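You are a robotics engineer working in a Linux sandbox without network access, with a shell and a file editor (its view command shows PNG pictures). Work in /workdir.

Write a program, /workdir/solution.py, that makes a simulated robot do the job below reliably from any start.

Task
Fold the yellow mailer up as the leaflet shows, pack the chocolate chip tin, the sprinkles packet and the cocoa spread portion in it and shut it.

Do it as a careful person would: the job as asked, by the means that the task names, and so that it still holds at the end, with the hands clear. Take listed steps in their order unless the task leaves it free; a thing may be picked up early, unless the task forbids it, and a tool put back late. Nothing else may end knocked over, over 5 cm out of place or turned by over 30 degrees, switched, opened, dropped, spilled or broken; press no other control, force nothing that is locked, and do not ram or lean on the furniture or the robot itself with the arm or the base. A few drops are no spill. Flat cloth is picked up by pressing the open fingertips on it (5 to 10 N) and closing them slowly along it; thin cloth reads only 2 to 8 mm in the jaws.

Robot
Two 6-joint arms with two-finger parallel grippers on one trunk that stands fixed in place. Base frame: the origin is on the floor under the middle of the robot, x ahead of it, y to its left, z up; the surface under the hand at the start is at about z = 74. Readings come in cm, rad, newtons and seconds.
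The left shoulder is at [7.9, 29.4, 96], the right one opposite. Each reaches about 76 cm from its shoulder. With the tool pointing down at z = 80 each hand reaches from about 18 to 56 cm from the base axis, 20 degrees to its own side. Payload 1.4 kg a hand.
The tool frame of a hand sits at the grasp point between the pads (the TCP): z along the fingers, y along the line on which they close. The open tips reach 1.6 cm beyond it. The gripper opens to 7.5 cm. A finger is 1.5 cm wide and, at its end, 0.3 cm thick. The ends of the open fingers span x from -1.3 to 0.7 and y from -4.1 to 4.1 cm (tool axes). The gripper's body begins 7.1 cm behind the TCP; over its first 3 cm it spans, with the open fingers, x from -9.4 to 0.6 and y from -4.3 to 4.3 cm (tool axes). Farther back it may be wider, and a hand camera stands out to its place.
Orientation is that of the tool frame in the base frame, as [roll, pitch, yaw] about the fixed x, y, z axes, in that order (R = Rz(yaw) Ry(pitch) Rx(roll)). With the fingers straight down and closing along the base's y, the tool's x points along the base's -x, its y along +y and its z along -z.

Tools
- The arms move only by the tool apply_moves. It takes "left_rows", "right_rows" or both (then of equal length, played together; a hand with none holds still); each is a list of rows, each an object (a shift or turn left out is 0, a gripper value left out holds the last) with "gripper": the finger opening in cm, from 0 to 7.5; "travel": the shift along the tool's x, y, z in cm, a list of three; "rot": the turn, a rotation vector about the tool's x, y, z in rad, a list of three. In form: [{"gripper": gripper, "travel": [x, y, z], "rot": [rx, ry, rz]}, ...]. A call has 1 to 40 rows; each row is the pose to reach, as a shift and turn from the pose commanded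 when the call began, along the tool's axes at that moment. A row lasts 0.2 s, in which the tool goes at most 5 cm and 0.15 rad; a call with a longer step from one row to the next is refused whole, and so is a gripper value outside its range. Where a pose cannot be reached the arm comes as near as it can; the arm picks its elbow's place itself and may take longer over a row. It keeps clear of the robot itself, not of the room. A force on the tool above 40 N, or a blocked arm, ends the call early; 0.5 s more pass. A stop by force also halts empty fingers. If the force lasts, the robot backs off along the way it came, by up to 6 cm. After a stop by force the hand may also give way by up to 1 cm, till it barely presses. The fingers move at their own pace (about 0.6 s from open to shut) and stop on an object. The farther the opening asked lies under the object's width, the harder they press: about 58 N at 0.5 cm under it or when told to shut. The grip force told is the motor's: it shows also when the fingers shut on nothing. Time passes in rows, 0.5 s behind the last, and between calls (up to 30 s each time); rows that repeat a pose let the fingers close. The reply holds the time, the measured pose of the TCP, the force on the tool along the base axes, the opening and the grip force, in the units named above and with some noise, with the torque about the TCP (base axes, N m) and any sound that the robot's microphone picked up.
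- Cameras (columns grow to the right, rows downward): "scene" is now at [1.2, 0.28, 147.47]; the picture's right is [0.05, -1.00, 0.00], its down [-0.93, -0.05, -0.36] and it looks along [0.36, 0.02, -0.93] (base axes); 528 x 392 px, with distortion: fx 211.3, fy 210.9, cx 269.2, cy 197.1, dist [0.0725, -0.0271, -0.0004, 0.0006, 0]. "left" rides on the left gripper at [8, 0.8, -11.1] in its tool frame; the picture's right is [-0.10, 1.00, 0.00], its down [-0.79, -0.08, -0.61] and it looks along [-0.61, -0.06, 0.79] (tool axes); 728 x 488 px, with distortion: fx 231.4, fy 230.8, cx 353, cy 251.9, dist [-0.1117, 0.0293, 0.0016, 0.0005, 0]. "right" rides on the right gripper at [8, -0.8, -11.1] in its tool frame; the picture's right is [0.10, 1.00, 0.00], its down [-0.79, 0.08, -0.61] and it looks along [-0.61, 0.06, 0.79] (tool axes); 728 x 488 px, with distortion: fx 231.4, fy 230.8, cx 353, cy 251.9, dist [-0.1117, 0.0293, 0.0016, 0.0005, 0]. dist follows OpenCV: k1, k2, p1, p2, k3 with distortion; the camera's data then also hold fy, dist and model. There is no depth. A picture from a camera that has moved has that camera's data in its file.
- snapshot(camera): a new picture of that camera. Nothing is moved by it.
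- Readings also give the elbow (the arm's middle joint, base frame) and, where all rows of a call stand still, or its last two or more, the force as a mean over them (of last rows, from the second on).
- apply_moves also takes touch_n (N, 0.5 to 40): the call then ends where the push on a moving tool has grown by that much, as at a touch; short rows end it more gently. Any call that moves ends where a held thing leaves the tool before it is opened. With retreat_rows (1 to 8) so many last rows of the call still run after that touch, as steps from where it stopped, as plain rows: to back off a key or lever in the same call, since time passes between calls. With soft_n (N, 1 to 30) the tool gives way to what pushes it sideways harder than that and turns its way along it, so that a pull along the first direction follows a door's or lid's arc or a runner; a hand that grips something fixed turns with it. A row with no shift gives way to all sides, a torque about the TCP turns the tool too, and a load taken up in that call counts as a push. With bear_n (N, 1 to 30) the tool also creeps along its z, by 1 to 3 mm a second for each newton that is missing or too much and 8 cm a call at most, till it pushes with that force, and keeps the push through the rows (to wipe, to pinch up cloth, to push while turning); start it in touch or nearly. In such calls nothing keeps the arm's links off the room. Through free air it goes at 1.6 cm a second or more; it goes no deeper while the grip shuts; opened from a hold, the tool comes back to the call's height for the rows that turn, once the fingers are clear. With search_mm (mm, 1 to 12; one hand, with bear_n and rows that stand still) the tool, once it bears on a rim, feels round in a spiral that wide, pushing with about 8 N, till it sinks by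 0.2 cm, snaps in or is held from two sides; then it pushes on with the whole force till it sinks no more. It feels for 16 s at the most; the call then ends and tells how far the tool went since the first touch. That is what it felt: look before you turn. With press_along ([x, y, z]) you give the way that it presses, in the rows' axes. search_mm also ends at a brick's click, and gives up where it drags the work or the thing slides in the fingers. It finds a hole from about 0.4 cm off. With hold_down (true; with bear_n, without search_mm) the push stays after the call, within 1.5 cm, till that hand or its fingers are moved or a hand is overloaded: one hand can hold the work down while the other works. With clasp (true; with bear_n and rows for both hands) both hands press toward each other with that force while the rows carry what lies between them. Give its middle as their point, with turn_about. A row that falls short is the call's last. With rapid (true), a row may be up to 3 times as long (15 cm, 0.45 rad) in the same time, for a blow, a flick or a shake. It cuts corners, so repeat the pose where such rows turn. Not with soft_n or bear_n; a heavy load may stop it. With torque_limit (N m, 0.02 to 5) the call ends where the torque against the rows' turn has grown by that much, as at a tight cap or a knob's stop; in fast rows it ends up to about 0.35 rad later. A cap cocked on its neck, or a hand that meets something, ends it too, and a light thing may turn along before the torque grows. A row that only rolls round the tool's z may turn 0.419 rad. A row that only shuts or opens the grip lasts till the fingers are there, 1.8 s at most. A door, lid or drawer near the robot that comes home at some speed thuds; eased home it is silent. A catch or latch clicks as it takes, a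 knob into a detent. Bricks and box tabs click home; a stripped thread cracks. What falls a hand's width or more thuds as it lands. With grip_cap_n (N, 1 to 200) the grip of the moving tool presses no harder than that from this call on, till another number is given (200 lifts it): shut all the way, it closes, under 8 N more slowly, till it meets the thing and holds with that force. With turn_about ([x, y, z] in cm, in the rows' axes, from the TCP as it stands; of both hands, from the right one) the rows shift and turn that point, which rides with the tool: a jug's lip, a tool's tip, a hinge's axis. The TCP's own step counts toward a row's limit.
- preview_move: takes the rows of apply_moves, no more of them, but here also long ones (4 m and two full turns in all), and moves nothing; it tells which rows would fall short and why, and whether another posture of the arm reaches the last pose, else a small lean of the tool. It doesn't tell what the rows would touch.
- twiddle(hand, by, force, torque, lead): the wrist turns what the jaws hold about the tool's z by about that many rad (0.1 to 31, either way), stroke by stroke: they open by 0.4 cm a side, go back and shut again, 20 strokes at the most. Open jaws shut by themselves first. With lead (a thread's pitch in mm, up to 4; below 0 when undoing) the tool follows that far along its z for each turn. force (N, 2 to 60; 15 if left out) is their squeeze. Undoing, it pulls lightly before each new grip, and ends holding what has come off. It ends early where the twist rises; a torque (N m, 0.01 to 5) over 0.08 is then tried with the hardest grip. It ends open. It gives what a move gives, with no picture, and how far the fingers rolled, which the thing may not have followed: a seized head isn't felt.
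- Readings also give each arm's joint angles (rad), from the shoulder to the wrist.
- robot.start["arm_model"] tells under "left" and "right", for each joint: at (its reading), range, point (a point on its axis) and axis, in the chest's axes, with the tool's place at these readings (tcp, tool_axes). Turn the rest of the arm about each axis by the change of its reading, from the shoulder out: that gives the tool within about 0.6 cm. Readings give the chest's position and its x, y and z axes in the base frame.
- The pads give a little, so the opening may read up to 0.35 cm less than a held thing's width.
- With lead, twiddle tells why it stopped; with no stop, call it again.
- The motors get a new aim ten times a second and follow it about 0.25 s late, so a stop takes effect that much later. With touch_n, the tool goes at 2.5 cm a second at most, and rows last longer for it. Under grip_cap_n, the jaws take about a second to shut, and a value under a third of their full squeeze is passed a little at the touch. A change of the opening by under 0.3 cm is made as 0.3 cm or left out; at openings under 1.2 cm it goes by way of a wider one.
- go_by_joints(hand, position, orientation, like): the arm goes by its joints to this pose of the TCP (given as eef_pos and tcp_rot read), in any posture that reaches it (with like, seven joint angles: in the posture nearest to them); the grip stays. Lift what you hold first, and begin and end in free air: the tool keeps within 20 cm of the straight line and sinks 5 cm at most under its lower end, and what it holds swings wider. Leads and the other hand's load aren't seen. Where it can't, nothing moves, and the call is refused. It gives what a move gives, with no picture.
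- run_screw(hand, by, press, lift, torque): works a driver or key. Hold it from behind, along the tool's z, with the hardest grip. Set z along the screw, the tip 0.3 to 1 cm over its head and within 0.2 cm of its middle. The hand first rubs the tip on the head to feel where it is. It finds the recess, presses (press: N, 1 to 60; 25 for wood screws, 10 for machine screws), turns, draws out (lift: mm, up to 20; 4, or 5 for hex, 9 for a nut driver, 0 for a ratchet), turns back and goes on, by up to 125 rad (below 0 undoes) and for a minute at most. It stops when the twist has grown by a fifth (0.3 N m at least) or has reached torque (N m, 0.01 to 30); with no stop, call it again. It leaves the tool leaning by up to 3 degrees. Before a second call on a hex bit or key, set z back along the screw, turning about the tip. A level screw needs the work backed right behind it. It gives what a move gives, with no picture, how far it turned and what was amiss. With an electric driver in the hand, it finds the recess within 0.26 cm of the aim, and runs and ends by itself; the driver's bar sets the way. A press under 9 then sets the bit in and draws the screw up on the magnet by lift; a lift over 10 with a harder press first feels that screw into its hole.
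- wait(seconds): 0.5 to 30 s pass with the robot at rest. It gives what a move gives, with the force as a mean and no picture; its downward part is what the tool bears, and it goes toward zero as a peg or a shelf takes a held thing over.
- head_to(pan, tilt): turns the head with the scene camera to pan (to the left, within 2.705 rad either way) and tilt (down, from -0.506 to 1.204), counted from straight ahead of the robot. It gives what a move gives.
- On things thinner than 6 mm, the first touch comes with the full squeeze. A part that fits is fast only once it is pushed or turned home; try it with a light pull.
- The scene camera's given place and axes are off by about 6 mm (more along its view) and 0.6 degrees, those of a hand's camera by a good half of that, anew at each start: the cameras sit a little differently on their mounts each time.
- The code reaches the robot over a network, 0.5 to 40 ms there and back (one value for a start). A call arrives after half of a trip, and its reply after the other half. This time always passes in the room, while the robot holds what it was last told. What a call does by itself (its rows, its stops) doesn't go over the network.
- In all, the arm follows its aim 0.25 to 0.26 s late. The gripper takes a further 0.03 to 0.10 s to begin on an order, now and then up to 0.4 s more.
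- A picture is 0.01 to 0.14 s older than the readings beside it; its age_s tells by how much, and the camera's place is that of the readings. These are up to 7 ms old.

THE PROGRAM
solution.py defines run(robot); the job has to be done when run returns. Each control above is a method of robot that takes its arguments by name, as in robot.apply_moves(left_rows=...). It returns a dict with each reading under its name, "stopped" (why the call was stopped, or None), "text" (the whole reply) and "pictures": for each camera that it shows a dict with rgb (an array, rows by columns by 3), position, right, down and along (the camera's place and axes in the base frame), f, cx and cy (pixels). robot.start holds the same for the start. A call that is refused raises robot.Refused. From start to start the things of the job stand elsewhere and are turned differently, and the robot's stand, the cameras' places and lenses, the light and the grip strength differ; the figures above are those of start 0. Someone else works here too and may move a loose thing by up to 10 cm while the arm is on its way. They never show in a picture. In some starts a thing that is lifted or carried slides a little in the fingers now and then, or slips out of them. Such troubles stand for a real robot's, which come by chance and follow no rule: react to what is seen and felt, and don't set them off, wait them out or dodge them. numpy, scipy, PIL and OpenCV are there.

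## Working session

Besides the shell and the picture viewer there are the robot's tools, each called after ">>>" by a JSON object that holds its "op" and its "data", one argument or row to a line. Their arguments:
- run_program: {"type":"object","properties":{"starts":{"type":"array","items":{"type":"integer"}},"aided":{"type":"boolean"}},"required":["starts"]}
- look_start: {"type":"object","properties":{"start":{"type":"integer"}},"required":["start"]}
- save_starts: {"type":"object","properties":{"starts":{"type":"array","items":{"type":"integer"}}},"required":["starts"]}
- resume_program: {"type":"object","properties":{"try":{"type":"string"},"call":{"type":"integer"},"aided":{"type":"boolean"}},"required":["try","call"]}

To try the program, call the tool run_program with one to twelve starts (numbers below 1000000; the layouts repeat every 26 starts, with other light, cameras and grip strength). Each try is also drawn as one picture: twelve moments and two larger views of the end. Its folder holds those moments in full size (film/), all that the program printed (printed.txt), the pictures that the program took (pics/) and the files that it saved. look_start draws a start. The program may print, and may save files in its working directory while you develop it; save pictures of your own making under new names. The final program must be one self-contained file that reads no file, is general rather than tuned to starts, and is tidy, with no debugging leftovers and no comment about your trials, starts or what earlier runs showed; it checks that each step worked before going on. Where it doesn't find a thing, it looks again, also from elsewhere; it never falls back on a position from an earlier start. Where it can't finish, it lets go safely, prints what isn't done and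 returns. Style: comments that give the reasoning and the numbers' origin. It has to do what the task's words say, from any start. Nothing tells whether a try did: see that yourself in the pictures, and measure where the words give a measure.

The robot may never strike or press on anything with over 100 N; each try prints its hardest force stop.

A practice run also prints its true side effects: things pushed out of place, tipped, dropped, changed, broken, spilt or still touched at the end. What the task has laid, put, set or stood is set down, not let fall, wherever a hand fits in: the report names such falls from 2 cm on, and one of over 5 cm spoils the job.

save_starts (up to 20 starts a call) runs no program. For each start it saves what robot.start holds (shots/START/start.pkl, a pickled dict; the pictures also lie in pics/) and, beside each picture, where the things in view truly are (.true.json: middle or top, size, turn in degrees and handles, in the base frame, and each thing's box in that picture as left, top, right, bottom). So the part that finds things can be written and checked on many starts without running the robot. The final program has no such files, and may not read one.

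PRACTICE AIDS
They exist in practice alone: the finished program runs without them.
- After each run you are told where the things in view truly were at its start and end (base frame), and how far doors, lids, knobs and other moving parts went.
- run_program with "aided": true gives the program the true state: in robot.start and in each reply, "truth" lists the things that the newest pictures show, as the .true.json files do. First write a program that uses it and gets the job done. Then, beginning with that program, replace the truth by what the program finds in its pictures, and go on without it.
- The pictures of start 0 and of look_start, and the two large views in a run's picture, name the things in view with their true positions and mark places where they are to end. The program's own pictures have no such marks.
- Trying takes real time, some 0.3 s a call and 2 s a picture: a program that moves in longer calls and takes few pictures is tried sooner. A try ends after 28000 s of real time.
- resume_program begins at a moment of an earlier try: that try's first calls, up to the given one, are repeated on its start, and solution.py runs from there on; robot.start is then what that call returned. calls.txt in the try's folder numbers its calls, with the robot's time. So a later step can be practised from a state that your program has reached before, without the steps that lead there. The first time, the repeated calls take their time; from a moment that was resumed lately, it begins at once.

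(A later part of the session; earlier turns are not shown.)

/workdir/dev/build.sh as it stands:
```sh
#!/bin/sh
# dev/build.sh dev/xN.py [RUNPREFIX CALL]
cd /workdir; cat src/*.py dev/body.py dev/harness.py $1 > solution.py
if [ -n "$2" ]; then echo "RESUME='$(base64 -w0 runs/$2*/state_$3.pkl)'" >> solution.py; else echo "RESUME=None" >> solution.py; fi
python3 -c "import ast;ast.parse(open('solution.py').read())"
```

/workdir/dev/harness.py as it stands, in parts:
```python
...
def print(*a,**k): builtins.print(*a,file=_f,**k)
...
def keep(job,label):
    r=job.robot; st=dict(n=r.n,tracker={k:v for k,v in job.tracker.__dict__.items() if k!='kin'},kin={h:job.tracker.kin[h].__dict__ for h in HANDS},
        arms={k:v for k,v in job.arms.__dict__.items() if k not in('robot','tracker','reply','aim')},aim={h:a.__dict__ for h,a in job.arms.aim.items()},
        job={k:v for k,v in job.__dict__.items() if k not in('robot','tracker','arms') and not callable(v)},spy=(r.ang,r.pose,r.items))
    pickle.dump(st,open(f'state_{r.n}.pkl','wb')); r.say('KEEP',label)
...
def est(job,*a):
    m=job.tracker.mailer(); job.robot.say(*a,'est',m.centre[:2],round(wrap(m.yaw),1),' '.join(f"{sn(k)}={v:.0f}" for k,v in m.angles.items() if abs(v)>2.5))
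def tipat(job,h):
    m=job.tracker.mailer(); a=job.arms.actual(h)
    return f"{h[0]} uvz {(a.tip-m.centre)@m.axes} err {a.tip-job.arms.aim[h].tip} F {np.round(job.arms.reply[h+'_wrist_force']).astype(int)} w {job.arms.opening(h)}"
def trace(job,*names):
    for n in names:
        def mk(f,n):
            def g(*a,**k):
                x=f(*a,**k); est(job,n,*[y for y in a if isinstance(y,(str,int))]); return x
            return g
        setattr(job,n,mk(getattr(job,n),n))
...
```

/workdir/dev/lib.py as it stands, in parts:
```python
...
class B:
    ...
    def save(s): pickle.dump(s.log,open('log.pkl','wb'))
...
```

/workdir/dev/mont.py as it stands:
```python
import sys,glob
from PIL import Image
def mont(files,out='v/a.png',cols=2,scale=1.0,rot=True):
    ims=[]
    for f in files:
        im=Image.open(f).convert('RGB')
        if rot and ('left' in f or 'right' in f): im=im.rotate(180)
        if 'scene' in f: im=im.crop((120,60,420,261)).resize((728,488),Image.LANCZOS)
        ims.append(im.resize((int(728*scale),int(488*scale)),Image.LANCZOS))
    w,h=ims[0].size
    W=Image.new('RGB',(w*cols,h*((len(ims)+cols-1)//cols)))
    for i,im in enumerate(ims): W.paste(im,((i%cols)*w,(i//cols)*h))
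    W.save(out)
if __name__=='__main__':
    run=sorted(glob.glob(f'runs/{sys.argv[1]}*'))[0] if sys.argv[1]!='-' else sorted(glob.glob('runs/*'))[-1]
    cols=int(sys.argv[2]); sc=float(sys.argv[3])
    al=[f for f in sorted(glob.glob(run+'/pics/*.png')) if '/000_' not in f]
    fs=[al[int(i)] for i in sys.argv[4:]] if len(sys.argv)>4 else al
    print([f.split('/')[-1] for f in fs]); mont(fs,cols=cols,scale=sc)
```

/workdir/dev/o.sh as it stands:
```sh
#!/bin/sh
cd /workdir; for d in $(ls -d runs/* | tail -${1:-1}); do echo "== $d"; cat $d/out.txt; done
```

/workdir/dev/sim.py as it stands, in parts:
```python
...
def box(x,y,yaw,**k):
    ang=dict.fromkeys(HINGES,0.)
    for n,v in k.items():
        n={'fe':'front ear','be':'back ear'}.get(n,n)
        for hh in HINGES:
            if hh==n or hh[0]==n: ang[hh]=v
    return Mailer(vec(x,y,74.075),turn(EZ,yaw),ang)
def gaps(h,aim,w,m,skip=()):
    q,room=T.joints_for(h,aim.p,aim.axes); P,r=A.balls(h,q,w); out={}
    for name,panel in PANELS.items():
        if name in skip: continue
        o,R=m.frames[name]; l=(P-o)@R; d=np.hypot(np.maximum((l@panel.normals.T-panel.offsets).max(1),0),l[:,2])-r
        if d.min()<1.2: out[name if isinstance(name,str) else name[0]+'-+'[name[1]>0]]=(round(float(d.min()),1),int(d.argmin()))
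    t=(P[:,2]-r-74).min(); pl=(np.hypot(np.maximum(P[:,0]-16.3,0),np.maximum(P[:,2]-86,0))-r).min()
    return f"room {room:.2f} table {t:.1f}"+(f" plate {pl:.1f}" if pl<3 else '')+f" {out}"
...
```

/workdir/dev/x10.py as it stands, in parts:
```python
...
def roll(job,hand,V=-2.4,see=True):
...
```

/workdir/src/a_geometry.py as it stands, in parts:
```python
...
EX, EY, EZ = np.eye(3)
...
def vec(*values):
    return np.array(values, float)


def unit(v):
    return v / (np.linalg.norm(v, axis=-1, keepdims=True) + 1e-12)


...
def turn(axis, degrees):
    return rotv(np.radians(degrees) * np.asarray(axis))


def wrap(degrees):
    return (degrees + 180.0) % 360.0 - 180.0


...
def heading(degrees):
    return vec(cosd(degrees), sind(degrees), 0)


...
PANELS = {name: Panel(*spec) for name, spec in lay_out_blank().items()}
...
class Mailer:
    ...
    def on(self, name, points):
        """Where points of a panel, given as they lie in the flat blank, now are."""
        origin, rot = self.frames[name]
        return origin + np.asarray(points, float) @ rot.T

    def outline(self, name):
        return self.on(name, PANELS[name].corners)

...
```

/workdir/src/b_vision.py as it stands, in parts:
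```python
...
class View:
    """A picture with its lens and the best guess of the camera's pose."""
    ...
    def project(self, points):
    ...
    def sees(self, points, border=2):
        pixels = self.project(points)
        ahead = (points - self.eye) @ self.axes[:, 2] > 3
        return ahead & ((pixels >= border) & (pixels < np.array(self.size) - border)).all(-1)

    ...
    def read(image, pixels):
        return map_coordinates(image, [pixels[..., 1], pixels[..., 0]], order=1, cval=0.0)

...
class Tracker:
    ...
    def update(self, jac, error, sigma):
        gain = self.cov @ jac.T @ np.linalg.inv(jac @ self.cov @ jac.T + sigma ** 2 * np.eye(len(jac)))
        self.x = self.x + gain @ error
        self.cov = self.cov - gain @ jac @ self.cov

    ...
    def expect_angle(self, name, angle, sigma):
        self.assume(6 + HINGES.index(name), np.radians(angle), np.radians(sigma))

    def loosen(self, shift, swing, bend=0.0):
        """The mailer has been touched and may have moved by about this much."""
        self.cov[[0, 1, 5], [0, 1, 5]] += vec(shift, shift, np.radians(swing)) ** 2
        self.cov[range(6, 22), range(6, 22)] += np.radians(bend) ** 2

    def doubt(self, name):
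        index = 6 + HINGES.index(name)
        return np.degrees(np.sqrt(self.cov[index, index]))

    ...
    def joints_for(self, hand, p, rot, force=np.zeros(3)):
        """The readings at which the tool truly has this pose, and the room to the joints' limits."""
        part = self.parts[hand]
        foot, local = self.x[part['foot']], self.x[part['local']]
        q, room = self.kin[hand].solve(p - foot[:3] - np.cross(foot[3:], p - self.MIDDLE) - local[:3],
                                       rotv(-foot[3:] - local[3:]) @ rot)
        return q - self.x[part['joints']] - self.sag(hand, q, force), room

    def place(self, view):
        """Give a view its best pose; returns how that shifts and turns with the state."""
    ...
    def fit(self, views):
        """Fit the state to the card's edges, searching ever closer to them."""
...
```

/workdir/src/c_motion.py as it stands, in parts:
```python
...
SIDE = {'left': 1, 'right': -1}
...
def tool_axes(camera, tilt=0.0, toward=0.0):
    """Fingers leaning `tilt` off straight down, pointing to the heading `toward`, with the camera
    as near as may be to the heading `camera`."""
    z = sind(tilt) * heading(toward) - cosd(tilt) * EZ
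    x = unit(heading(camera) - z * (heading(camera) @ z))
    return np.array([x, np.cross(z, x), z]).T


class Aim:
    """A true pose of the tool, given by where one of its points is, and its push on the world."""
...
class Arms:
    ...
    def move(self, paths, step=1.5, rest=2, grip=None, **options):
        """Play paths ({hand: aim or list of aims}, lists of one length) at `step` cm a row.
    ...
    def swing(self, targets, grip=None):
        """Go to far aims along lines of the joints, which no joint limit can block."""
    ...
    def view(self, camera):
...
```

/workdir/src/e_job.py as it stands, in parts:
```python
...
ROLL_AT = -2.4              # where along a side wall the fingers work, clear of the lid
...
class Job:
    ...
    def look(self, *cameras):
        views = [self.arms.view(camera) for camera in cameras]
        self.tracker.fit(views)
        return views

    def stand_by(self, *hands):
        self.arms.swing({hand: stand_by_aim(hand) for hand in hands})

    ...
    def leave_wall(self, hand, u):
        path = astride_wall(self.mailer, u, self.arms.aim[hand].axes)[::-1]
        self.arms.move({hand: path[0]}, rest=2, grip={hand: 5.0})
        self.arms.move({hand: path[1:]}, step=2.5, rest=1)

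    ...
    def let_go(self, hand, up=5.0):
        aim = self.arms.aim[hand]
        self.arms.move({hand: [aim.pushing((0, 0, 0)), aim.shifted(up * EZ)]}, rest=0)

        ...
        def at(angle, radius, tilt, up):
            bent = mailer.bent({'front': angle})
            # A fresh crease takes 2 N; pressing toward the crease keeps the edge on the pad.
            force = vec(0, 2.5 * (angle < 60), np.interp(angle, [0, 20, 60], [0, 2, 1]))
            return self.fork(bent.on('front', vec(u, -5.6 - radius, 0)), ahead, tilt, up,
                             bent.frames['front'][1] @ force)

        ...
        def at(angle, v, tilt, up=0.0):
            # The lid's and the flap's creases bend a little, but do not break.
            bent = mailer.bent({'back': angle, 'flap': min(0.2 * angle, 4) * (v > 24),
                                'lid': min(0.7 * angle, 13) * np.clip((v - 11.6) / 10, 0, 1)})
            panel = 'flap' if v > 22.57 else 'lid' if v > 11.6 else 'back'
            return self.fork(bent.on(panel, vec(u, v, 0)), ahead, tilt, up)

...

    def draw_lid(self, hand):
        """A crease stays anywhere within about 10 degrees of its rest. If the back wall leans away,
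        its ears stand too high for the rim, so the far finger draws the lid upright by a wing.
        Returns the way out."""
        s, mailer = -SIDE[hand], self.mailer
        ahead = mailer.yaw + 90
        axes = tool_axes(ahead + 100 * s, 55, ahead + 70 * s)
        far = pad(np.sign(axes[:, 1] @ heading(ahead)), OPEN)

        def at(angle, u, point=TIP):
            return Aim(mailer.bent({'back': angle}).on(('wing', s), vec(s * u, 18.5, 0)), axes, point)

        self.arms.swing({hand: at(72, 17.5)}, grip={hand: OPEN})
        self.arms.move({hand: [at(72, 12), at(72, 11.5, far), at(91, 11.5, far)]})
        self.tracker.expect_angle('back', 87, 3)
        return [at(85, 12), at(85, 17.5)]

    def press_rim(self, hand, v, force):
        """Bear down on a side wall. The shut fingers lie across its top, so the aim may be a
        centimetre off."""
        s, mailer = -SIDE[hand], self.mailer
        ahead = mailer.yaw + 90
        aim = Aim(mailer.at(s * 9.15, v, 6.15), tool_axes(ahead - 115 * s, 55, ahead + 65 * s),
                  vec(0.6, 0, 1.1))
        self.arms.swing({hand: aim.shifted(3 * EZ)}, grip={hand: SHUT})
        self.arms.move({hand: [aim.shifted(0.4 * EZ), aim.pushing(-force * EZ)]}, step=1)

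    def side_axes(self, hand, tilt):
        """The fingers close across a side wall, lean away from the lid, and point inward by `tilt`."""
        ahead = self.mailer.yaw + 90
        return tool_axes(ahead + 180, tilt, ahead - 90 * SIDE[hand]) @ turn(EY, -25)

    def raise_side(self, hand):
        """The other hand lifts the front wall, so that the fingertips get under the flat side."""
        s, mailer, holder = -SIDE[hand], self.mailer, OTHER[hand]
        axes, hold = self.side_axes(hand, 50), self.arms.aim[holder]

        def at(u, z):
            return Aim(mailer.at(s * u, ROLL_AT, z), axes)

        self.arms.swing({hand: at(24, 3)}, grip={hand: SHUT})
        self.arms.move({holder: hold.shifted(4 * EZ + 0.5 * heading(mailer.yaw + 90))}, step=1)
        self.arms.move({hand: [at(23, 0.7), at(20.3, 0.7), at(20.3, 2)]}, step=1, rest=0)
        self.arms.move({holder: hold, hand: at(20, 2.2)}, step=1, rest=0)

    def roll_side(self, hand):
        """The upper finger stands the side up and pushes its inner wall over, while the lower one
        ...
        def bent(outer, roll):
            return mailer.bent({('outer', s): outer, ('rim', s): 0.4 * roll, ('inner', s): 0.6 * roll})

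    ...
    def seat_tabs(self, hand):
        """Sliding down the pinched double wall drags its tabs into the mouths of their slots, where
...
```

```bash
cd /workdir && sh dev/o.sh
```

```text
== runs/049_start6
#110 t260 hold_wall left est [42.19  0.02] -90.9 front=84 back=82 lid=5 | ([41.7, -0.1, 74.2], -92.0, 0) front=90 back=76
#114 t274 fold_ear right front ear est [42.19  0.02] -90.9 front=84 back=82 lid=5 fe+=82 | ([41.8, 0.1, 74.2], -92.0, 0) fe+=82 front=90 back=76
#119 t288 fold_ear right back ear est [42.14  0.01] -91.2 front=84 back=82 lid=5 fe+=82 be+=82 | ([41.5, 0.1, 74.1], -92.0, 0) fe+=82 front=90 be+=79 back=68
#123 t294 leave_wall left -5 est [42.1 -0. ] -91.4 front=84 back=82 lid=5 fe+=82 be+=82 | ([41.6, 0.1, 74.1], -92.0, 0) fe+=82 front=83 be+=79 back=68
#125 t298 est [42.06 -0.  ] -91.3 front=84 back=82 lid=5 fe+=82 be+=83 | ([41.6, 0.1, 74.1], -92.0, 0) fe+=82 front=83? be+=79 back=68?
#129 t306 hold_wall right est [42.01 -0.  ] -91.4 front=84 back=82 lid=5 fe+=82 be+=83 | ([41.2, 0.2, 74.2], -92.0, 1) fe+=82 front=90 be+=79 back=70
#133 t320 fold_ear left front ear est [42.01 -0.  ] -91.4 front=84 back=82 lid=5 fe+=82 be+=83 fe-=82 | ([41.3, 0.0, 74.2], -92.0, 1) fe+=82 fe-=81 front=90 be+=79 back=70
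#138 t333 fold_ear left back ear est [41.98  0.01] -91.4 front=84 back=82 lid=5 fe+=87 be+=82 fe-=82 be-=82 | ([41.1, -0.1, 74.2], -92.0, 0) fe+=82 fe-=81 front=91 be-=77 be+=79 back=69?
#139 t333 KEEP ears | ([41.1, -0.1, 74.2], -92.0, 0) fe+=82 fe-=81 front=91 be-=77 be+=79 back=69?
#143 t342 raise_side left est [41.96  0.01] -91.3 front=84 back=81 lid=5 fe+=88 be+=83 fe-=82 be-=82 | ([41.5, 0.0, 74.4], -92.0, 2) fe+=82 fe-=81 front=89 o-=11 t-=6 i-=5 be-=77 be+=79 back=69
   moved 144 ['_run_code', 'roll_side', 'move'] ([41.7, -0.6, 74.2], -93.0, 1)
#144 t351 roll_side left est [41.96  0.01] -91.3 front=84 back=81 lid=5 fe+=88 be+=83 fe-=82 be-=82 o-=90 t-=75 i-=100 | ([41.7, -0.6, 74.2], -93.0, 1) fe+=82 fe-=90 front=90 o-=90 t-=15 i-=108 be-=90 be+=79 back=69?
#145 t351 KEEP rolled | ([41.7, -0.6, 74.2], -93.0, 1) fe+=82 fe-=90 front=90 o-=90 t-=14 i-=108 be-=90 be+=79 back=69?
#147 t353 leave_wall right 5 est [41.96  0.01] -91.3 front=84 back=81 lid=5 fe+=88 be+=83 fe-=82 be-=82 o-=90 t-=75 i-=100 | ([41.8, -0.7, 74.1], -93.0, 0) fe+=82 fe-=90 front=86 o-=90 t-=14 i-=108 be-=90 be+=79 back=69
   moved 150 ['_run_code', 'draw_lid', 'move'] ([41.2, -0.9, 74.1], -97.0, 0)
#150 t365 draw_lid right est [41.96  0.01] -91.3 front=84 back=87 lid=5 fe+=88 be+=83 fe-=82 be-=82 o-=90 t-=75 i-=100 | ([41.2, -0.9, 74.1], -97.0, 0) fe+=82 fe-=90 front=85 o-=90 t-=16 i-=109 be-=90 be+=79 back=70? w+=12
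#152 t365 KEEP drawn | ([41.2, -0.9, 74.1], -97.0, 0) fe+=82 fe-=90 front=85 o-=90 t-=16 i-=109 be-=90 be+=79 back=70? w+=12
   moved 156 ['_run_code', 'seat_tabs', 'move'] ([40.5, -0.7, 74.1], -101.0, 0)
#156 t374 seat_tabs left est [41.96  0.01] -91.3 front=84 back=87 lid=5 fe+=88 be+=83 fe-=82 be-=82 o-=90 t-=75 i-=100 | ([40.5, -0.7, 74.1], -101.0, 0) fe+=82 fe-=89 front=84 o-=89 t-=26 i-=90 be-=89 be+=79 back=70? w+=5
#157 t374 KEEP seated | ([40.5, -0.7, 74.1], -101.0, 0) fe+=82 fe-=89 front=84 o-=89 t-=26 i-=90 be-=89 be+=79 back=70? w+=5
#159 t376 est [41.96  0.01] -91.3 front=84 back=86 lid=5 fe+=88 be+=83 fe-=82 be-=82 o-=90 t-=75 i-=100 | ([40.1, -0.9, 74.1], -99.0, 0) fe+=82 fe-=82 front=84? o-=52 t-=23 i-=65 be-=77 be+=79 back=70? lid=12 w+=5
   moved 161 ['_run_code', 'press_rim', 'move'] ([35.5, -3.9, 74.8], -81.0, 4)
#161 t384 press_rim left 0 27 est [41.96  0.01] -91.3 front=84 back=86 lid=5 fe+=88 be+=83 fe-=82 be-=82 o-=90 t-=75 i-=100 | ([35.5, -3.9, 74.8], -81.0, 4) fe+=82 fe-=81 front=84? o-=31 t-=22 i-=64 be-=73 be+=79 back=70? lid=11 w+=5
clicks 0 l uvz [-12.68  -5.21  -0.07] err [-5.42  4.29 -6.34] F [ 3  1 18] w 0.0
   moved 163 ['_run_code', 'let_go', 'move'] ([37.1, -5.3, 74.9], -88.0, 5)
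#167 t394 KEEP left side | ([37.5, -5.5, 75.0], -86.0, 5) fe+=82? fe-=81 front=83 o+=-2? o-=40 t-=22 i-=64 be-=73 be+=79? back=78 lid=11 w+=4
#167 t394 end | ([37.5, -5.5, 75.0], -86.0, 5) fe+=82? fe-=81 front=83 o+=-2? o-=40 t-=22 i-=64 be-=73 be+=79? back=78 lid=11 w+=4
```

```bash
cd /workdir && ls runs/049_start6/pics | tail -14 && python3 dev/mont.py - 2 0.8 -8 -7 -6 -5
```

```text
182_left.json
182_left.png
183_right.json
183_right.png
188_left.json
188_left.png
190_left.json
190_left.png
194_left.json
194_left.png
196_left.json
196_left.png
199_scene.json
199_scene.png
['175_left.png', '182_left.png', '183_right.png', '188_left.png']
```

View /workdir/v/a.png

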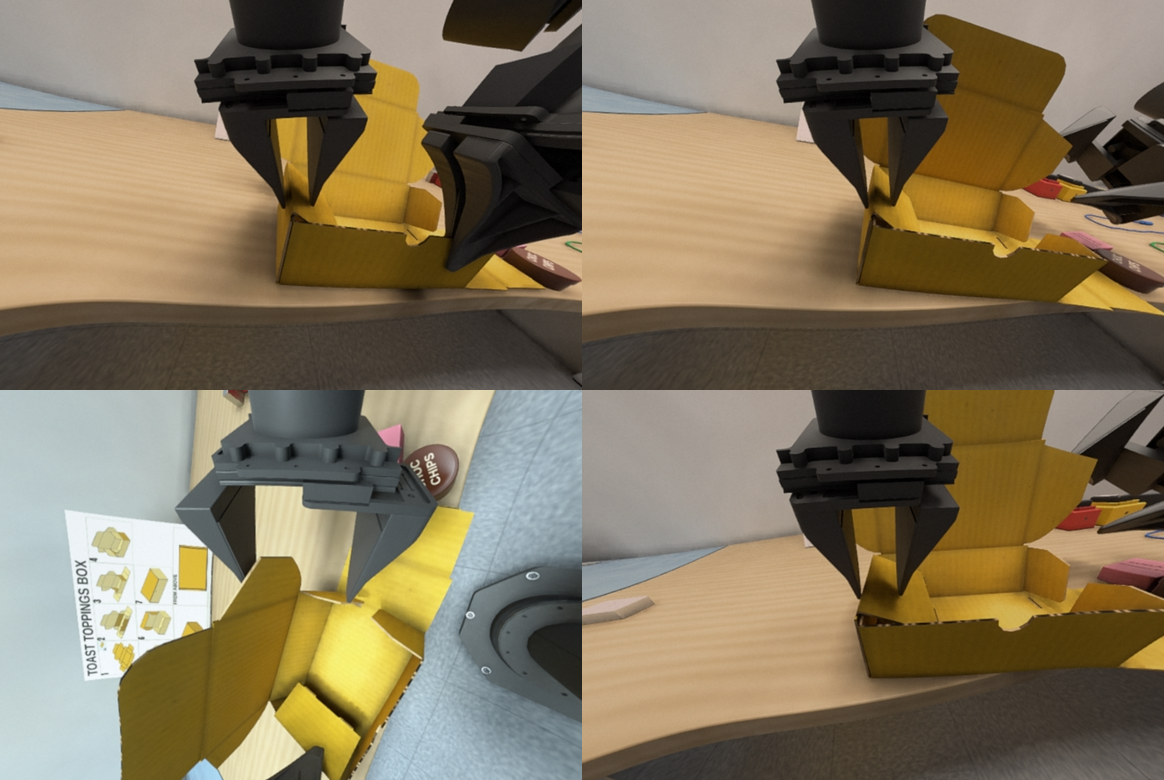

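```bash
cd /workdir
cat > dev/t17.py <<'E'
exec(open('dev/sim.py').read())
for hand in ('right','left'):
  s=-SIDE[hand]
  for x in (42,45,47):
    m=box(x,0,-90,front=90,back=90,fe=80,be=80,lid=3)
    for cam,tilt,tow in((-90,55,90),(-90,50,90),(-90,45,90),(90,40,90),(-100,55,80)):
        R=tool_axes(cam*s,tilt,tow*s)
        aim=Aim(m.at(s*9.9,-.3,5.3),R,vec(.6,0,.6) if cam<0 else vec(-1.2,0,.6))
        print(hand,x,cam,tilt,tow,gaps(hand,aim,4.4,m),T.joints_for(hand,aim.p,aim.axes)[0])
E
python3 dev/t17.py
```

```text
right 42 -90 55 90 room 0.62 table 3.8 {'front ear+': (-0.1, 2), 'back ear+': (0.2, 3), 'wing+': (0.6, 19)} [ 0.24  0.58  2.01  0.22  0.65 -1.16]
right 42 -90 50 90 room 0.71 table 4.9 {'lid': (1.2, 22), 'front ear+': (-0.1, 2), 'back ear+': (0.2, 3), 'wing+': (0.6, 19)} [ 0.28  0.57  1.98  0.28  0.74 -1.16]
right 42 -90 45 90 room 0.80 table 4.8 {'lid': (0.6, 22), 'flap': (0.9, 22), 'front ear+': (-0.1, 2), 'back ear+': (0.2, 3), 'wing+': (0.6, 19)} [ 0.31  0.56  1.95  0.33  0.83 -1.15]
right 42 90 40 90 room 0.25 table 5.3 {'front ear+': (-0.1, 3), 'back ear+': (0.2, 2), 'wing+': (0.9, 18)} [0.18 0.67 1.98 0.33 0.88 1.81]
right 42 -100 55 80 room 0.70 table 3.8 {'front ear+': (0.1, 2), 'back ear+': (-0.0, 1), 'wing+': (1.2, 15)} [ 0.26  0.51  2.17 -0.09  0.73 -0.89]
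right 45 -90 55 90 room 0.61 table 3.8 {'front ear+': (-0.1, 2), 'back ear+': (0.2, 3), 'wing+': (0.6, 19)} [ 0.22  0.66  1.85  0.31  0.64 -1.19]
right 45 -90 50 90 room 0.70 table 4.9 {'lid': (1.2, 22), 'front ear+': (-0.1, 2), 'back ear+': (0.2, 3), 'wing+': (0.6, 19)} [ 0.25  0.65  1.82  0.37  0.73 -1.19]
right 45 -90 45 90 room 0.79 table 4.8 {'lid': (0.6, 22), 'flap': (0.9, 22), 'front ear+': (-0.1, 2), 'back ear+': (0.2, 3), 'wing+': (0.6, 19)} [ 0.29  0.65  1.79  0.42  0.82 -1.18]
right 45 90 40 90 room 0.27 table 5.3 {'front ear+': (-0.1, 3), 'back ear+': (0.2, 2), 'wing+': (0.9, 18)} [0.17 0.75 1.82 0.42 0.88 1.79]
right 45 -100 55 80 room 0.69 table 3.8 {'front ear+': (0.1, 2), 'back ear+': (-0.0, 1), 'wing+': (1.2, 15)} [ 0.24  0.59  2.03 -0.    0.72 -0.92]
right 47 -90 55 90 room 0.61 table 3.8 {'front ear+': (-0.1, 2), 'back ear+': (0.2, 3), 'wing+': (0.6, 19)} [ 0.21  0.72  1.74  0.38  0.64 -1.21]
right 47 -90 50 90 room 0.70 table 4.9 {'lid': (1.2, 22), 'front ear+': (-0.1, 2), 'back ear+': (0.2, 3), 'wing+': (0.6, 19)} [ 0.24  0.71  1.71  0.43  0.73 -1.2 ]
right 47 -90 45 90 room 0.79 table 4.8 {'lid': (0.6, 22), 'flap': (0.9, 22), 'front ear+': (-0.1, 2), 'back ear+': (0.2, 3), 'wing+': (0.6, 19)} [ 0.27  0.71  1.68  0.48  0.82 -1.19]
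right 47 90 40 90 room 0.28 table 5.3 {'front ear+': (-0.1, 3), 'back ear+': (0.2, 2), 'wing+': (0.9, 18)} [0.16 0.81 1.71 0.49 0.88 1.78]
right 47 -100 55 80 room 0.68 table 3.8 {'front ear+': (0.1, 2), 'back ear+': (-0.0, 1), 'wing+': (1.2, 15)} [ 0.23  0.64  1.92  0.06  0.72 -0.93]
left 42 -90 55 90 room 0.62 table 3.8 {'front ear-': (-0.1, 3), 'back ear-': (0.2, 2), 'wing-': (0.6, 21)} [ 0.24  0.58  2.01  0.21  0.65 -1.16]
left 42 -90 50 90 room 0.71 table 4.9 {'lid': (1.2, 24), 'front ear-': (-0.1, 3), 'back ear-': (0.2, 2), 'wing-': (0.6, 21)} [ 0.28  0.57  1.98  0.27  0.74 -1.16]
left 42 -90 45 90 room 0.80 table 4.8 {'lid': (0.6, 24), 'flap': (0.9, 24), 'front ear-': (-0.1, 3), 'back ear-': (0.2, 2), 'wing-': (0.5, 21)} [ 0.31  0.56  1.95  0.33  0.83 -1.14]
left 42 90 40 90 room 0.25 table 5.3 {'front ear-': (-0.1, 2), 'back ear-': (0.2, 3), 'wing-': (0.9, 16)} [0.18 0.67 1.98 0.33 0.88 1.81]
left 42 -100 55 80 room 0.70 table 3.8 {'front ear-': (0.1, 3), 'back ear-': (-0.0, 0), 'wing-': (1.2, 14)} [ 0.26  0.51  2.17 -0.09  0.73 -0.89]
left 45 -90 55 90 room 0.61 table 3.8 {'front ear-': (-0.1, 3), 'back ear-': (0.2, 2), 'wing-': (0.6, 21)} [ 0.23  0.66  1.85  0.31  0.64 -1.19]
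left 45 -90 50 90 room 0.70 table 4.9 {'lid': (1.2, 24), 'front ear-': (-0.1, 3), 'back ear-': (0.2, 2), 'wing-': (0.6, 21)} [ 0.26  0.65  1.82  0.37  0.73 -1.18]
left 45 -90 45 90 room 0.79 table 4.8 {'lid': (0.6, 24), 'flap': (0.9, 24), 'front ear-': (-0.1, 3), 'back ear-': (0.2, 2), 'wing-': (0.5, 21)} [ 0.29  0.65  1.79  0.42  0.82 -1.17]
left 45 90 40 90 room 0.27 table 5.3 {'front ear-': (-0.1, 2), 'back ear-': (0.2, 3), 'wing-': (0.9, 16)} [0.17 0.75 1.82 0.42 0.88 1.79]
left 45 -100 55 80 room 0.69 table 3.8 {'front ear-': (0.1, 3), 'back ear-': (-0.0, 0), 'wing-': (1.2, 14)} [ 0.24  0.59  2.03 -0.    0.72 -0.91]
left 47 -90 55 90 room 0.61 table 3.8 {'front ear-': (-0.1, 3), 'back ear-': (0.2, 2), 'wing-': (0.6, 21)} [ 0.21  0.72  1.74  0.38  0.64 -1.21]
left 47 -90 50 90 room 0.70 table 4.9 {'lid': (1.2, 24), 'front ear-': (-0.1, 3), 'back ear-': (0.2, 2), 'wing-': (0.6, 21)} [ 0.24  0.71  1.71  0.43  0.73 -1.2 ]
left 47 -90 45 90 room 0.79 table 4.8 {'lid': (0.6, 24), 'flap': (0.9, 24), 'front ear-': (-0.1, 3), 'back ear-': (0.2, 2), 'wing-': (0.5, 21)} [ 0.27  0.71  1.68  0.48  0.82 -1.19]
left 47 90 40 90 room 0.28 table 5.3 {'front ear-': (-0.1, 2), 'back ear-': (0.2, 3), 'wing-': (0.9, 16)} [0.16 0.81 1.71 0.49 0.88 1.78]
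left 47 -100 55 80 room 0.68 table 3.8 {'front ear-': (0.1, 3), 'back ear-': (-0.0, 0), 'wing-': (1.2, 14)} [ 0.23  0.64  1.92  0.06  0.72 -0.93]
```

```bash
cd /workdir && python3 - <<'E'
import re
s=open('src/e_job.py').read()
a=s.index('    def draw_lid(self, hand):'); b=s.index('    def press_rim(')
s=s[:a]+'''    def press_ears(self, hand):
        """A crease stays anywhere within about 10 degrees of its rest, and the ear of a wall that
        leans out stands too high for the other side's rim. So the open fingers bear on both ears
        of this side and close, which draws both walls upright and pins the box."""
        s, mailer = -SIDE[hand], self.mailer
        ahead = mailer.yaw + 90
        axes = tool_axes(ahead - 90 * s, 62, ahead + 90 * s)

        def at(u, v, z, force=0):
            return Aim(mailer.at(s * u, v, z), axes, vec(0.6, 0, 0.3), -force * EZ)

        self.arms.swing({hand: at(11.5, 0, 9)}, grip={hand: 7.0})
        self.arms.move({hand: [at(10, 0.2, 6.6), at(10, 0.2, 5.9, 4), at(9.8, 0, 5.6, 5), at(9.5, -0.1, 5.3, 7)]},
                       step=0.3, grip={hand: [7, 7, 5.7, 4.4]})
        for name in ('front', 'back'):
            self.tracker.expect_angle(name, 90, 2)

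'''+s[b:]
s=s.replace('''        self.arms.move({holder: hold, hand: at(20, 2.2)}, step=1, rest=0)
''','''        self.arms.move({holder: hold, hand: at(20, 2.2)}, step=1, rest=0)
''')
open('src/e_job.py','w').write(s)
E
cat > dev/x14.py <<'E'
def trial(job):
    A,T,r=job.arms,job.tracker,job.robot
    trace(job,'fold_ear','hold_wall','leave_wall','raise_side','roll_side','seat_tabs','press_ears','press_rim')
    hand='left'; s=-1
    job.raise_side(hand)
    m=job.mailer; R=job.side_axes(hand,50)
    arc=[Aim(m.bent({('outer',s):a}).on(('inner',s),vec(s*20.2,ROLL_AT,-g)),R) for a,g in((20,1.5),(30,.8),(45,.5),(60,.4),(75,.3),(88,.3))]
    A.move({hand:arc+arc[-2::-1]}); T.expect_angle(('outer',s),40,8); est(job,'stood')
    job.leave_wall('right',5); job.look('right'); keep(job,'stood')
    job.press_ears('right'); print(tipat(job,'right')); job.look('left','right'); keep(job,'pressed')
    job.roll_side('left'); A.view('left'); keep(job,'rolled')
    job.seat_tabs('left'); A.view('left'); keep(job,'seated')
    job.let_go('left',7); job.look('left'); est(job)
    if r.ang['rim',s]<60: return
    job.press_rim('left',0,27); print('clicks',A.clicks,tipat(job,'left')); A.view('left'); job.let_go('left'); job.look('left')
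    job.let_go('right'); job.stand_by('right'); job.look('scene'); keep(job,'left side')
E
sh dev/build.sh dev/x14.py 049_start6 139; grep -n "" runs/049_start6/calls.txt | sed -n '136,141p' | cut -c1-150
```

```text
136:136 327.6 s apply_moves
137:137 331.1 s wait
138:138 333.3 s apply_moves
139:139 333.3 s snapshot
140:140 336.5 s apply_moves
141:141 338.4 s apply_moves
```

>>> {"op": "resume_program", "data": {
  "try": "runs/049_start6",
  "call": 139,
  "aided": true
}}

```text
start 6: the program ran to its end; ended at 377 s after 21 calls; force stops 0; side effects: tb box left side is still touched; tb box left inner is still touched; tb box right front ear is still touched; picture: runs/050_start6/film.png
truly, at the start (base frame, cm): yellow mailer middle [46.2, 19.1, 74.1], turned -93.0 degrees; chocolate chip tin middle [41.1, -17.7, 75.1], turned -37.0 degrees; yellow mailer inside top [46.6, 19.1, 74.2], turned -93.0 degrees; sprinkles packet middle [53.4, -8.6, 75.0], turned 103.0 degrees; cocoa spread portion middle [54.7, 49.7, 74.9], turned 1.0 degrees; yellow mailer right front ear middle [37.1, 7.8, 74.1], turned to -0.0 degrees (shut 90.0, open 0.0); yellow mailer left front ear middle [38.5, 31.4, 74.1], turned to -0.0 degrees (shut 90.0, open 0.0); yellow mailer right inner wall middle [45.1, 0.1, 74.1], turned to 0.0 degrees (shut 90.0, open 0.0); yellow mailer right wall top middle [45.3, 3.3, 74.1], turned to 0.0 degrees (shut 90.0, open 0.0); yellow mailer front wall middle [37.7, 19.6, 74.1], turned to 0.0 degrees (shut 90.0, open 0.0); yellow mailer right outer wall middle [45.5, 6.5, 74.1], turned to -0.0 degrees (shut 90.0, open 0.0); yellow mailer left outer wall middle [47.0, 31.7, 74.1], turned to -0.0 degrees (shut 90.0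, open 0.0); yellow mailer left wall top middle [47.1, 34.9, 74.1], turned to 0.0 degrees (shut 90.0, open 0.0); yellow mailer left inner wall middle [47.3, 38.1, 74.1], turned to 0.0 degrees (shut 90.0, open 0.0); yellow mailer left back ear middle [55.3, 30.4, 74.1], turned to 0.0 degrees (shut 90.0, open 0.0); yellow mailer right back ear middle [54.0, 6.8, 74.1], turned to 0.0 degrees (shut 90.0, open 0.0)
truly, at the end (base frame, cm): yellow mailer middle [41.5, 1.0, 77.8], turned -94.0 degrees; chocolate chip tin middle [38.0, -24.9, 75.1], turned -66.0 degrees; yellow mailer inside top [41.9, 1.0, 77.9], turned -94.0 degrees; sprinkles packet middle [42.8, -26.1, 75.0], turned -169.0 degrees; cocoa spread portion middle [54.7, 49.7, 74.9], turned 1.0 degrees; yellow mailer left front ear middle [38.7, 8.7, 84.2], turned to 89.5 degrees (shut 90.0, open 0.0); yellow mailer left outer wall middle [42.1, 8.7, 84.3], turned to 89.5 degrees (shut 90.0, open 0.0); yellow mailer left inner wall middle [41.9, 6.7, 84.4], turned to 111.7 degrees (shut 90.0, open 0.0); yellow mailer left wall top middle [42.0, 7.4, 87.2], turned to 36.8 degrees (shut 90.0, open 0.0); yellow mailer right front ear middle [37.4, -9.0, 76.7], turned to 75.4 degrees (shut 90.0, open 0.0); yellow mailer right back ear middle [44.8, -9.8, 76.9], turned to 70.6 degrees (shut 90.0, open 0.0); yellow mailer right outer wall middle [40.7, -10.8, 74.1], turned to 22.8 degrees (shut 90.0, open 0.0); yellow mailer right wall top middle [40.5, -14.0, 74.1], turned to -0.0 degrees (shut 90.0, open 0.0); yellow mailer right inner wall middle [40.3, -17.2, 74.1], turned to 0.2 degrees (shut 90.0, open 0.0); yellow mailer front wall middle [35.7, 0.3, 80.5], turned to 86.2 degrees (shut 90.0, open 0.0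); yellow mailer right lid wing middle [48.7, -14.0, 84.0], turned to 0.2 degrees (shut 90.0, open 0.0)
truly, parts that move: yellow mailer right front ear turns from 90 (shut) to 0 (open) degrees: -0 at the start, -0.9 to 144.5 on the way, 75.4 at the end; yellow mailer left front ear turns from 90 (shut) to 0 (open) degrees: -0 at the start, -0.9 to 142.6 on the way, 89.5 at the end; yellow mailer right inner wall turns from 90 (shut) to 0 (open) degrees: 0 at the start, 0 to 0.2 on the way, 0.2 at the end; yellow mailer right wall top turns from 90 (shut) to 0 (open) degrees: 0 at the start, -0.2 to 0 on the way, -0 at the end; yellow mailer front wall turns from 90 (shut) to 0 (open) degrees: 0 at the start, 0 to 91.9 on the way, 86.2 at the end; yellow mailer right outer wall turns from 90 (shut) to 0 (open) degrees: -0 at the start, -0 to 22.8 on the way, 22.8 at the end; yellow mailer left outer wall turns from 90 (shut) to 0 (open) degrees: -0 at the start, -0 to 90.4 on the way, 89.5 at the end; yellow mailer left wall top turns from 90 (shut) to 0 (open) degrees: 0 at the start, 0 to 44.5 on the way, 36.8 at the end
```

```bash
cd /workdir && sh dev/o.sh
```

```text
== runs/050_start6
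#143 t342 raise_side left est [41.96  0.01] -91.3 front=84 back=81 lid=5 fe+=88 be+=83 fe-=82 be-=82 | ([41.4, 0.0, 74.4], -92.0, 2) fe+=82 fe-=81 front=89 o-=11 t-=6 i-=5 be-=77 be+=79 back=69
#144 t348 stood est [41.96  0.01] -91.3 front=84 back=81 lid=5 fe+=88 be+=83 fe-=82 be-=82 o-=40 | ([41.4, 0.0, 74.3], -92.0, 1) fe+=82 fe-=84 front=89 o-=33 be-=77 be+=79 back=69
#146 t350 leave_wall right 5 est [41.96  0.01] -91.3 front=84 back=81 lid=5 fe+=88 be+=83 fe-=82 be-=82 o-=40 | ([41.4, 0.0, 74.1], -92.0, 0) fe+=82 fe-=81 front=84 o-=32 be-=77 be+=79 back=69
#147 t350 KEEP stood | ([41.4, 0.0, 74.1], -92.0, 0) fe+=82 fe-=81 front=84 o-=32 be-=77 be+=79 back=69
#149 t357 press_ears right est [41.95  0.01] -91.3 front=90 back=90 lid=5 fe+=88 be+=83 fe-=83 be-=79 o-=33 | ([41.5, 0.2, 74.1], -92.0, 0) fe+=82 fe-=88 front=92 o-=29 be-=77? be+=79 back=69?
r uvz [ 8.4  -0.05  5.29] err [ 0.05 -0.28  0.16] F [ 0 -2 10] w 4.42
#151 t357 KEEP pressed | ([41.5, 0.2, 74.1], -92.0, 0) fe+=82 fe-=88 front=92 o-=29 be-=77? be+=79 back=69?
#152 t366 roll_side left est [41.95  0.01] -91.3 front=92 back=90 lid=5 fe+=88 be+=83 fe-=83 be-=80 o-=90 t-=75 i-=100 | ([41.5, -0.2, 74.2], -92.0, 0) fe+=89 fe-=90 front=92 o-=90 t-=27 i-=117 be-=90 be+=79 back=69?
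#153 t366 KEEP rolled | ([41.5, -0.2, 74.2], -92.0, 0) fe+=89 fe-=90 front=92 o-=90 t-=27 i-=117 be-=90 be+=79 back=69?
   moved 156 ['_run_code', 'seat_tabs', 'move'] ([41.0, 0.2, 74.1], -91.0, 0)
#157 t375 seat_tabs left est [41.95  0.01] -91.3 front=92 back=90 lid=5 fe+=88 be+=83 fe-=83 be-=80 o-=90 t-=75 i-=100 | ([41.3, 0.3, 74.2], -93.0, 0) fe+=82 fe-=90 front=86 o-=90 t-=39 i-=114 be-=89 be+=78 back=69?
#158 t375 KEEP seated | ([41.3, 0.3, 74.2], -93.0, 0) fe+=82 fe-=90 front=86 o-=90 t-=39 i-=114 be-=89 be+=78 back=69?
   moved 159 ['_run_code', 'let_go', 'move'] ([41.5, 1.0, 77.8], -94.0, 23)
#160 t377 est [41.95  0.01] -91.3 front=92 back=90 lid=5 fe+=88 be+=82 fe-=83 be-=79 o-=89 t-=75 i-=100 | ([41.5, 1.0, 77.8], -94.0, 23) fe+=75 fe-=90 front=86 o+=23 o-=90 t-=37 i-=112 be-=89 be+=71 back=69?
#160 t377 end | ([41.5, 1.0, 77.8], -94.0, 23) fe+=75 fe-=90 front=86 o+=23 o-=90 t-=37 i-=112 be-=89 be+=71 back=69?
```

```bash
cd /workdir && python3 dev/mont.py - 2 0.8 1 2 3 4
```

```text
['180_right.png', '184_left.png', '185_right.png', '187_left.png']
```

View /workdir/v/a.png

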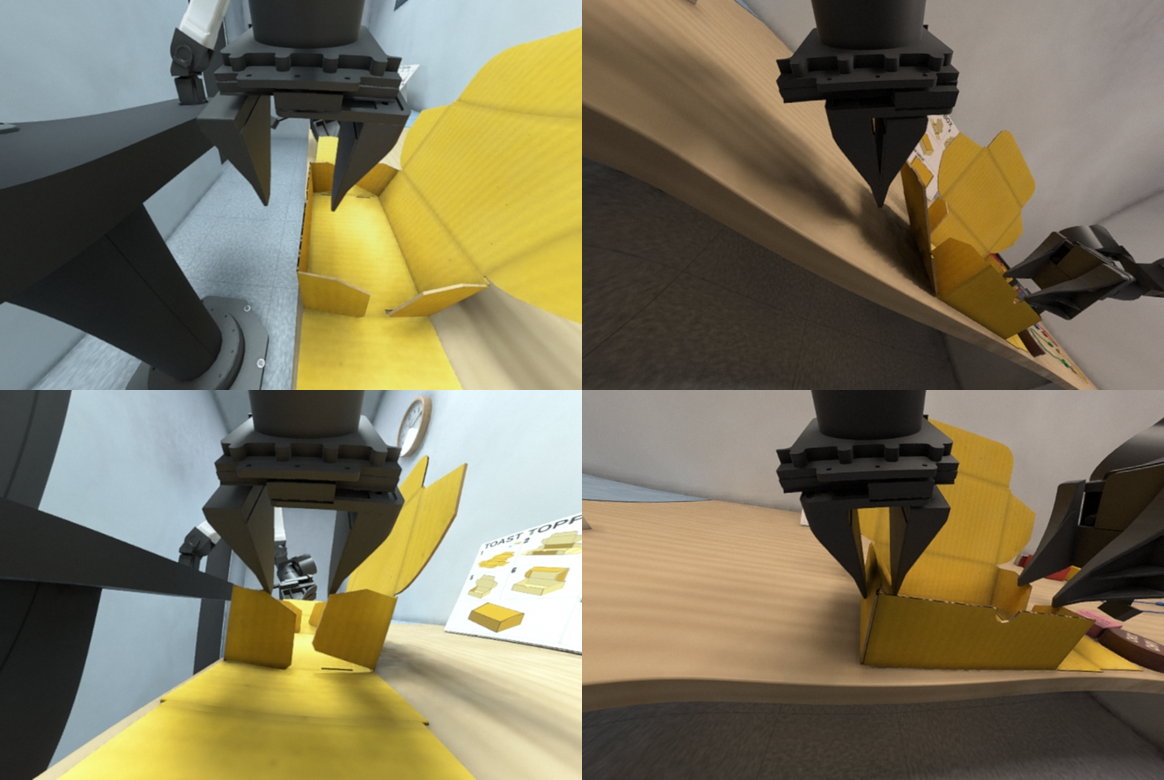

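```bash
cd /workdir && cat dev/off.py; cat > dev/replay.py <<'E'
# offline: views + logged tracker states of a run
import pickle,glob,json
from PIL import Image
for f in sorted(glob.glob('src/*.py')): exec(open(f).read())
np.set_printoptions(precision=2,suppress=True,linewidth=200)
def sn(k): return k if isinstance(k,str) else {'front ear':'fe','back ear':'be','outer':'o','rim':'t','inner':'i','wing':'w'}[k[0]]+'-+'[k[1]>0]
def loadrun(prefix):
    d=sorted(glob.glob(f'runs/{prefix}*'))[0]; log=pickle.load(open(d+'/log.pkl','rb'))
    st=pickle.load(open(sorted(glob.glob(d+'/state_*.pkl'))[0],'rb'))
    def mk(c,dd): o=c.__new__(c); o.__dict__.update(dd); return o
    T=mk(Tracker,st['tracker']); T.kin={h:mk(Kinematics,k) for h,k in st['kin'].items()}
    fs=[f for f in sorted(glob.glob(d+'/pics/*.png')) if '/000_' not in f][-len(log):]
    for e,f in zip(log,fs):
        assert e['camera'] in f,(e['camera'],f)
        p=json.load(open(f[:-3]+'json')); p['rgb']=np.array(Image.open(f).convert('RGB')); e['pic']=p; e['file']=f
    return T,log
def restore(T,e):
    T.x,T.cov=e['x'].copy(),e['cov'].copy(); v=View(e['camera'],e['pic'],e['joints']); T.place(v); return v
def overlay(v,m,scale=1.0):
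    im=np.ascontiguousarray(v.rgb.copy())
    for n in PANELS:
        c=m.outline(n); P=np.concatenate([np.linspace(a,b,8) for a,b in zip(c,np.roll(c,-1,0))]); px=v.project(P); ok=v.sees(P,-50)
        for a,b,o1,o2 in zip(px,px[1:],ok,ok[1:]):
            if o1 and o2: cv2.line(im,tuple(np.round(a*16).astype(int)),tuple(np.round(b*16).astype(int)),(255,0,255),1,cv2.LINE_AA,4)
    im=Image.fromarray(im)
    im=im.crop((120,60,420,261)) if v.camera=='scene' else im.rotate(180)
    return im.resize((int(728*scale),int(488*scale)),Image.LANCZOS)
def sheet(ims,cols=2,out='v/a.png'):
    w,h=ims[0].size; W=Image.new('RGB',(w*cols,h*((len(ims)+cols-1)//cols)))
    for i,im in enumerate(ims): W.paste(im,((i%cols)*w,(i//cols)*h))
    W.save(out)
def show(m): return f"{m.centre[:2]} {wrap(m.yaw):.1f} "+' '.join(f"{sn(k)}={v:.0f}" for k,v in m.angles.items() if abs(v)>2.5)
E
cat > dev/t18.py <<'E'
exec(open('dev/replay.py').read())
T,log=loadrun('050'); ims=[]
for e in log[:3]:
    v=restore(T,e); T.loosen(.4,1.5)
    T.expect_angle('back',76,8); T.expect_angle('lid',1,2); T.expect_angle('front',86,5)
    for s in(1,-1):
        for n in('front ear','back ear'): T.expect_angle((n,s),80,6)
    n=T.fit([v]); print(e['n'],e['camera'],n,show(T.mailer()),'doubt',round(T.doubt('back'),1),e['pose']); ims.append(overlay(v,T.mailer(),.8))
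sheet(ims)
E
python3 dev/t18.py
```

```text
import pickle,glob,json
for f in ('a_geometry','b_vision'): exec(open(f'src/{f}.py').read())
np.set_printoptions(precision=2,suppress=True,linewidth=200)
def shot(s):
    st=pickle.load(open(f'shots/{s}/start.pkl','rb')); t=json.load(open(glob.glob(f'shots/{s}/pics/*scene*.true.json')[0]))
    return st,(t if isinstance(t,list) else t.get('things',t))
147 right 138 [41.86  0.14] -91.5 front=85 back=69 fe+=80 be+=80 fe-=80 be-=80 o-=33 doubt 1.0 ([41.4, 0.0, 74.1], -92.0, 0)
150 left 173 [41.94  0.24] -91.7 front=84 back=72 fe+=80 be+=80 fe-=80 be-=80 o-=34 doubt 1.2 ([41.5, 0.2, 74.1], -92.0, 0)
151 right 119 [42.05  0.2 ] -90.9 front=92 back=73 fe+=80 be+=81 fe-=80 be-=80 o-=32 doubt 0.7 ([41.5, 0.2, 74.1], -92.0, 0)
```

View /workdir/v/a.png

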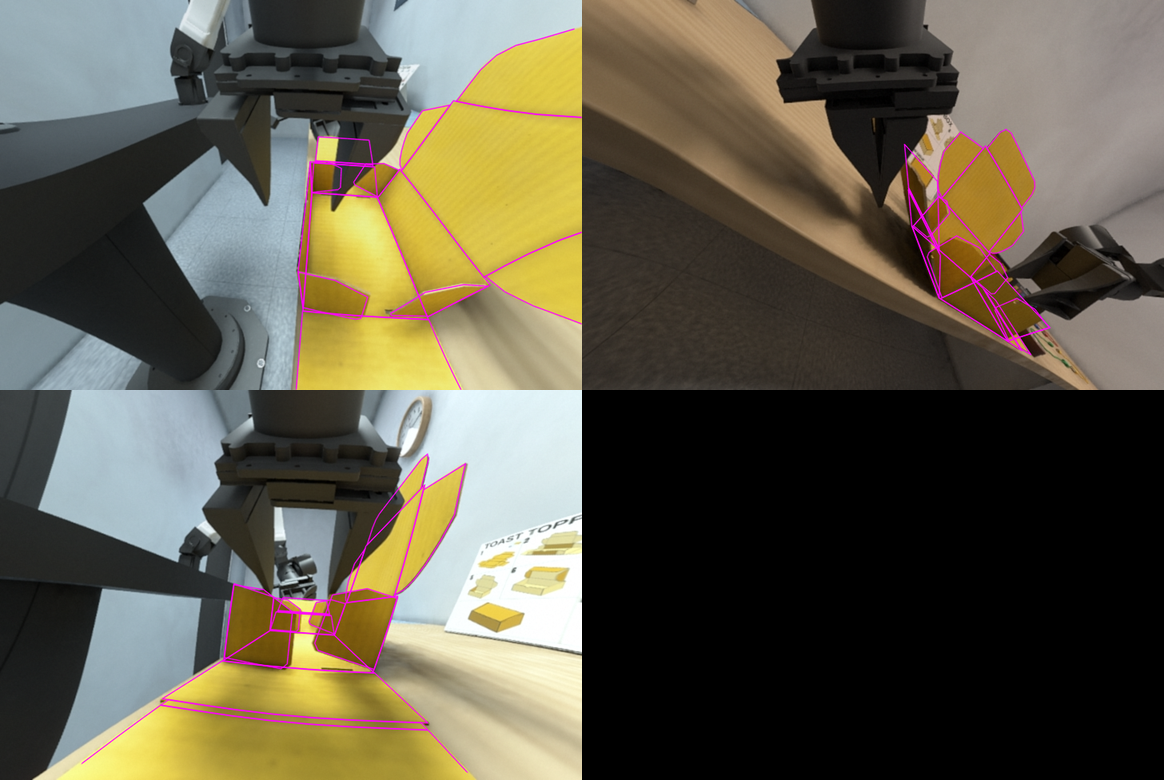

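```bash
cd /workdir && python3 - <<'E'
s=open('src/e_job.py').read()
a=s.index('    def press_ears(self, hand):'); b=s.index('    def press_rim(')
s=s[:a]+'''    def press_ears(self, hand):
        """A crease stays anywhere within about 10 degrees of its rest, and the ear of a wall that
        leans out stands too high for the other side's rim. So the open fingers bear on both ears
        of this side and close, which draws both walls upright and pins the box."""
        s, mailer = -SIDE[hand], self.mailer
        ahead = mailer.yaw + 90

        def at(t, up=0.0, force=0.0):
            bent = mailer.bent({name: (1 - t) * mailer.angles[name] + t * 92 for name in ('front', 'back')})
            # The back wall is the one that strays, so its finger goes a little deeper.
            far = bent.on(('back ear', s), vec(s * 12.95, 10.45, 0))
            near = bent.on(('front ear', s), vec(s * 12.95, -10.7, 0))
            axes = tool_axes(ahead - 90 * s, 62, ahead + 90 * s)
            axes = turn(heading(mailer.yaw), np.degrees(np.arcsin(unit(far - near)[2]))) @ axes
            return (Aim((far + near) / 2 + up * EZ, axes, vec(0.6, 0, 0.3), -force * EZ),
                    np.linalg.norm(far - near) - 0.4)

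        aim, opening = at(0, 3.5)
        self.arms.swing({hand: aim}, grip={hand: opening})
        aims, openings = zip(at(0, 0.5), *(at(t, 0, 5 + 3 * t) for t in np.linspace(0, 1, 7)))
        self.arms.move({hand: list(aims)}, step=0.7, grip={hand: openings})
        self.tracker.expect_angle('front', 88, 3)
        self.tracker.expect_angle('back', 87, 5)

'''+s[b:]
open('src/e_job.py','w').write(s)
E
cat > dev/x14.py <<'E'
def trial(job):
    A,T,r=job.arms,job.tracker,job.robot
    trace(job,'fold_ear','hold_wall','leave_wall','raise_side','roll_side','seat_tabs','press_ears','press_rim')
    hand='left'; s=-1
    T.loosen(.4,1.5); T.expect_angle('back',76,8); T.expect_angle('lid',1,2); T.expect_angle('front',86,5)
    for k in(1,-1):
        for n in('front ear','back ear'): T.expect_angle((n,k),80,6)
    job.look('right'); est(job)
    job.press_ears('right'); print(tipat(job,'right')); T.loosen(.3,1); job.look('right'); est(job); keep(job,'pressed')
    job.roll_side('left'); A.view('left'); keep(job,'rolled')
    job.seat_tabs('left'); A.view('left'); keep(job,'seated')
    if r.ang['rim',s]<60: return
    job.let_go('left',7); job.look('left'); est(job)
    job.press_rim('left',0,27); print('clicks',A.clicks,tipat(job,'left')); A.view('left'); job.let_go('left'); job.look('left')
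    job.let_go('right'); job.stand_by('right'); job.look('scene'); keep(job,'left side')
E
sh dev/build.sh dev/x14.py 050_start6 147
```

```text
(no output)
```

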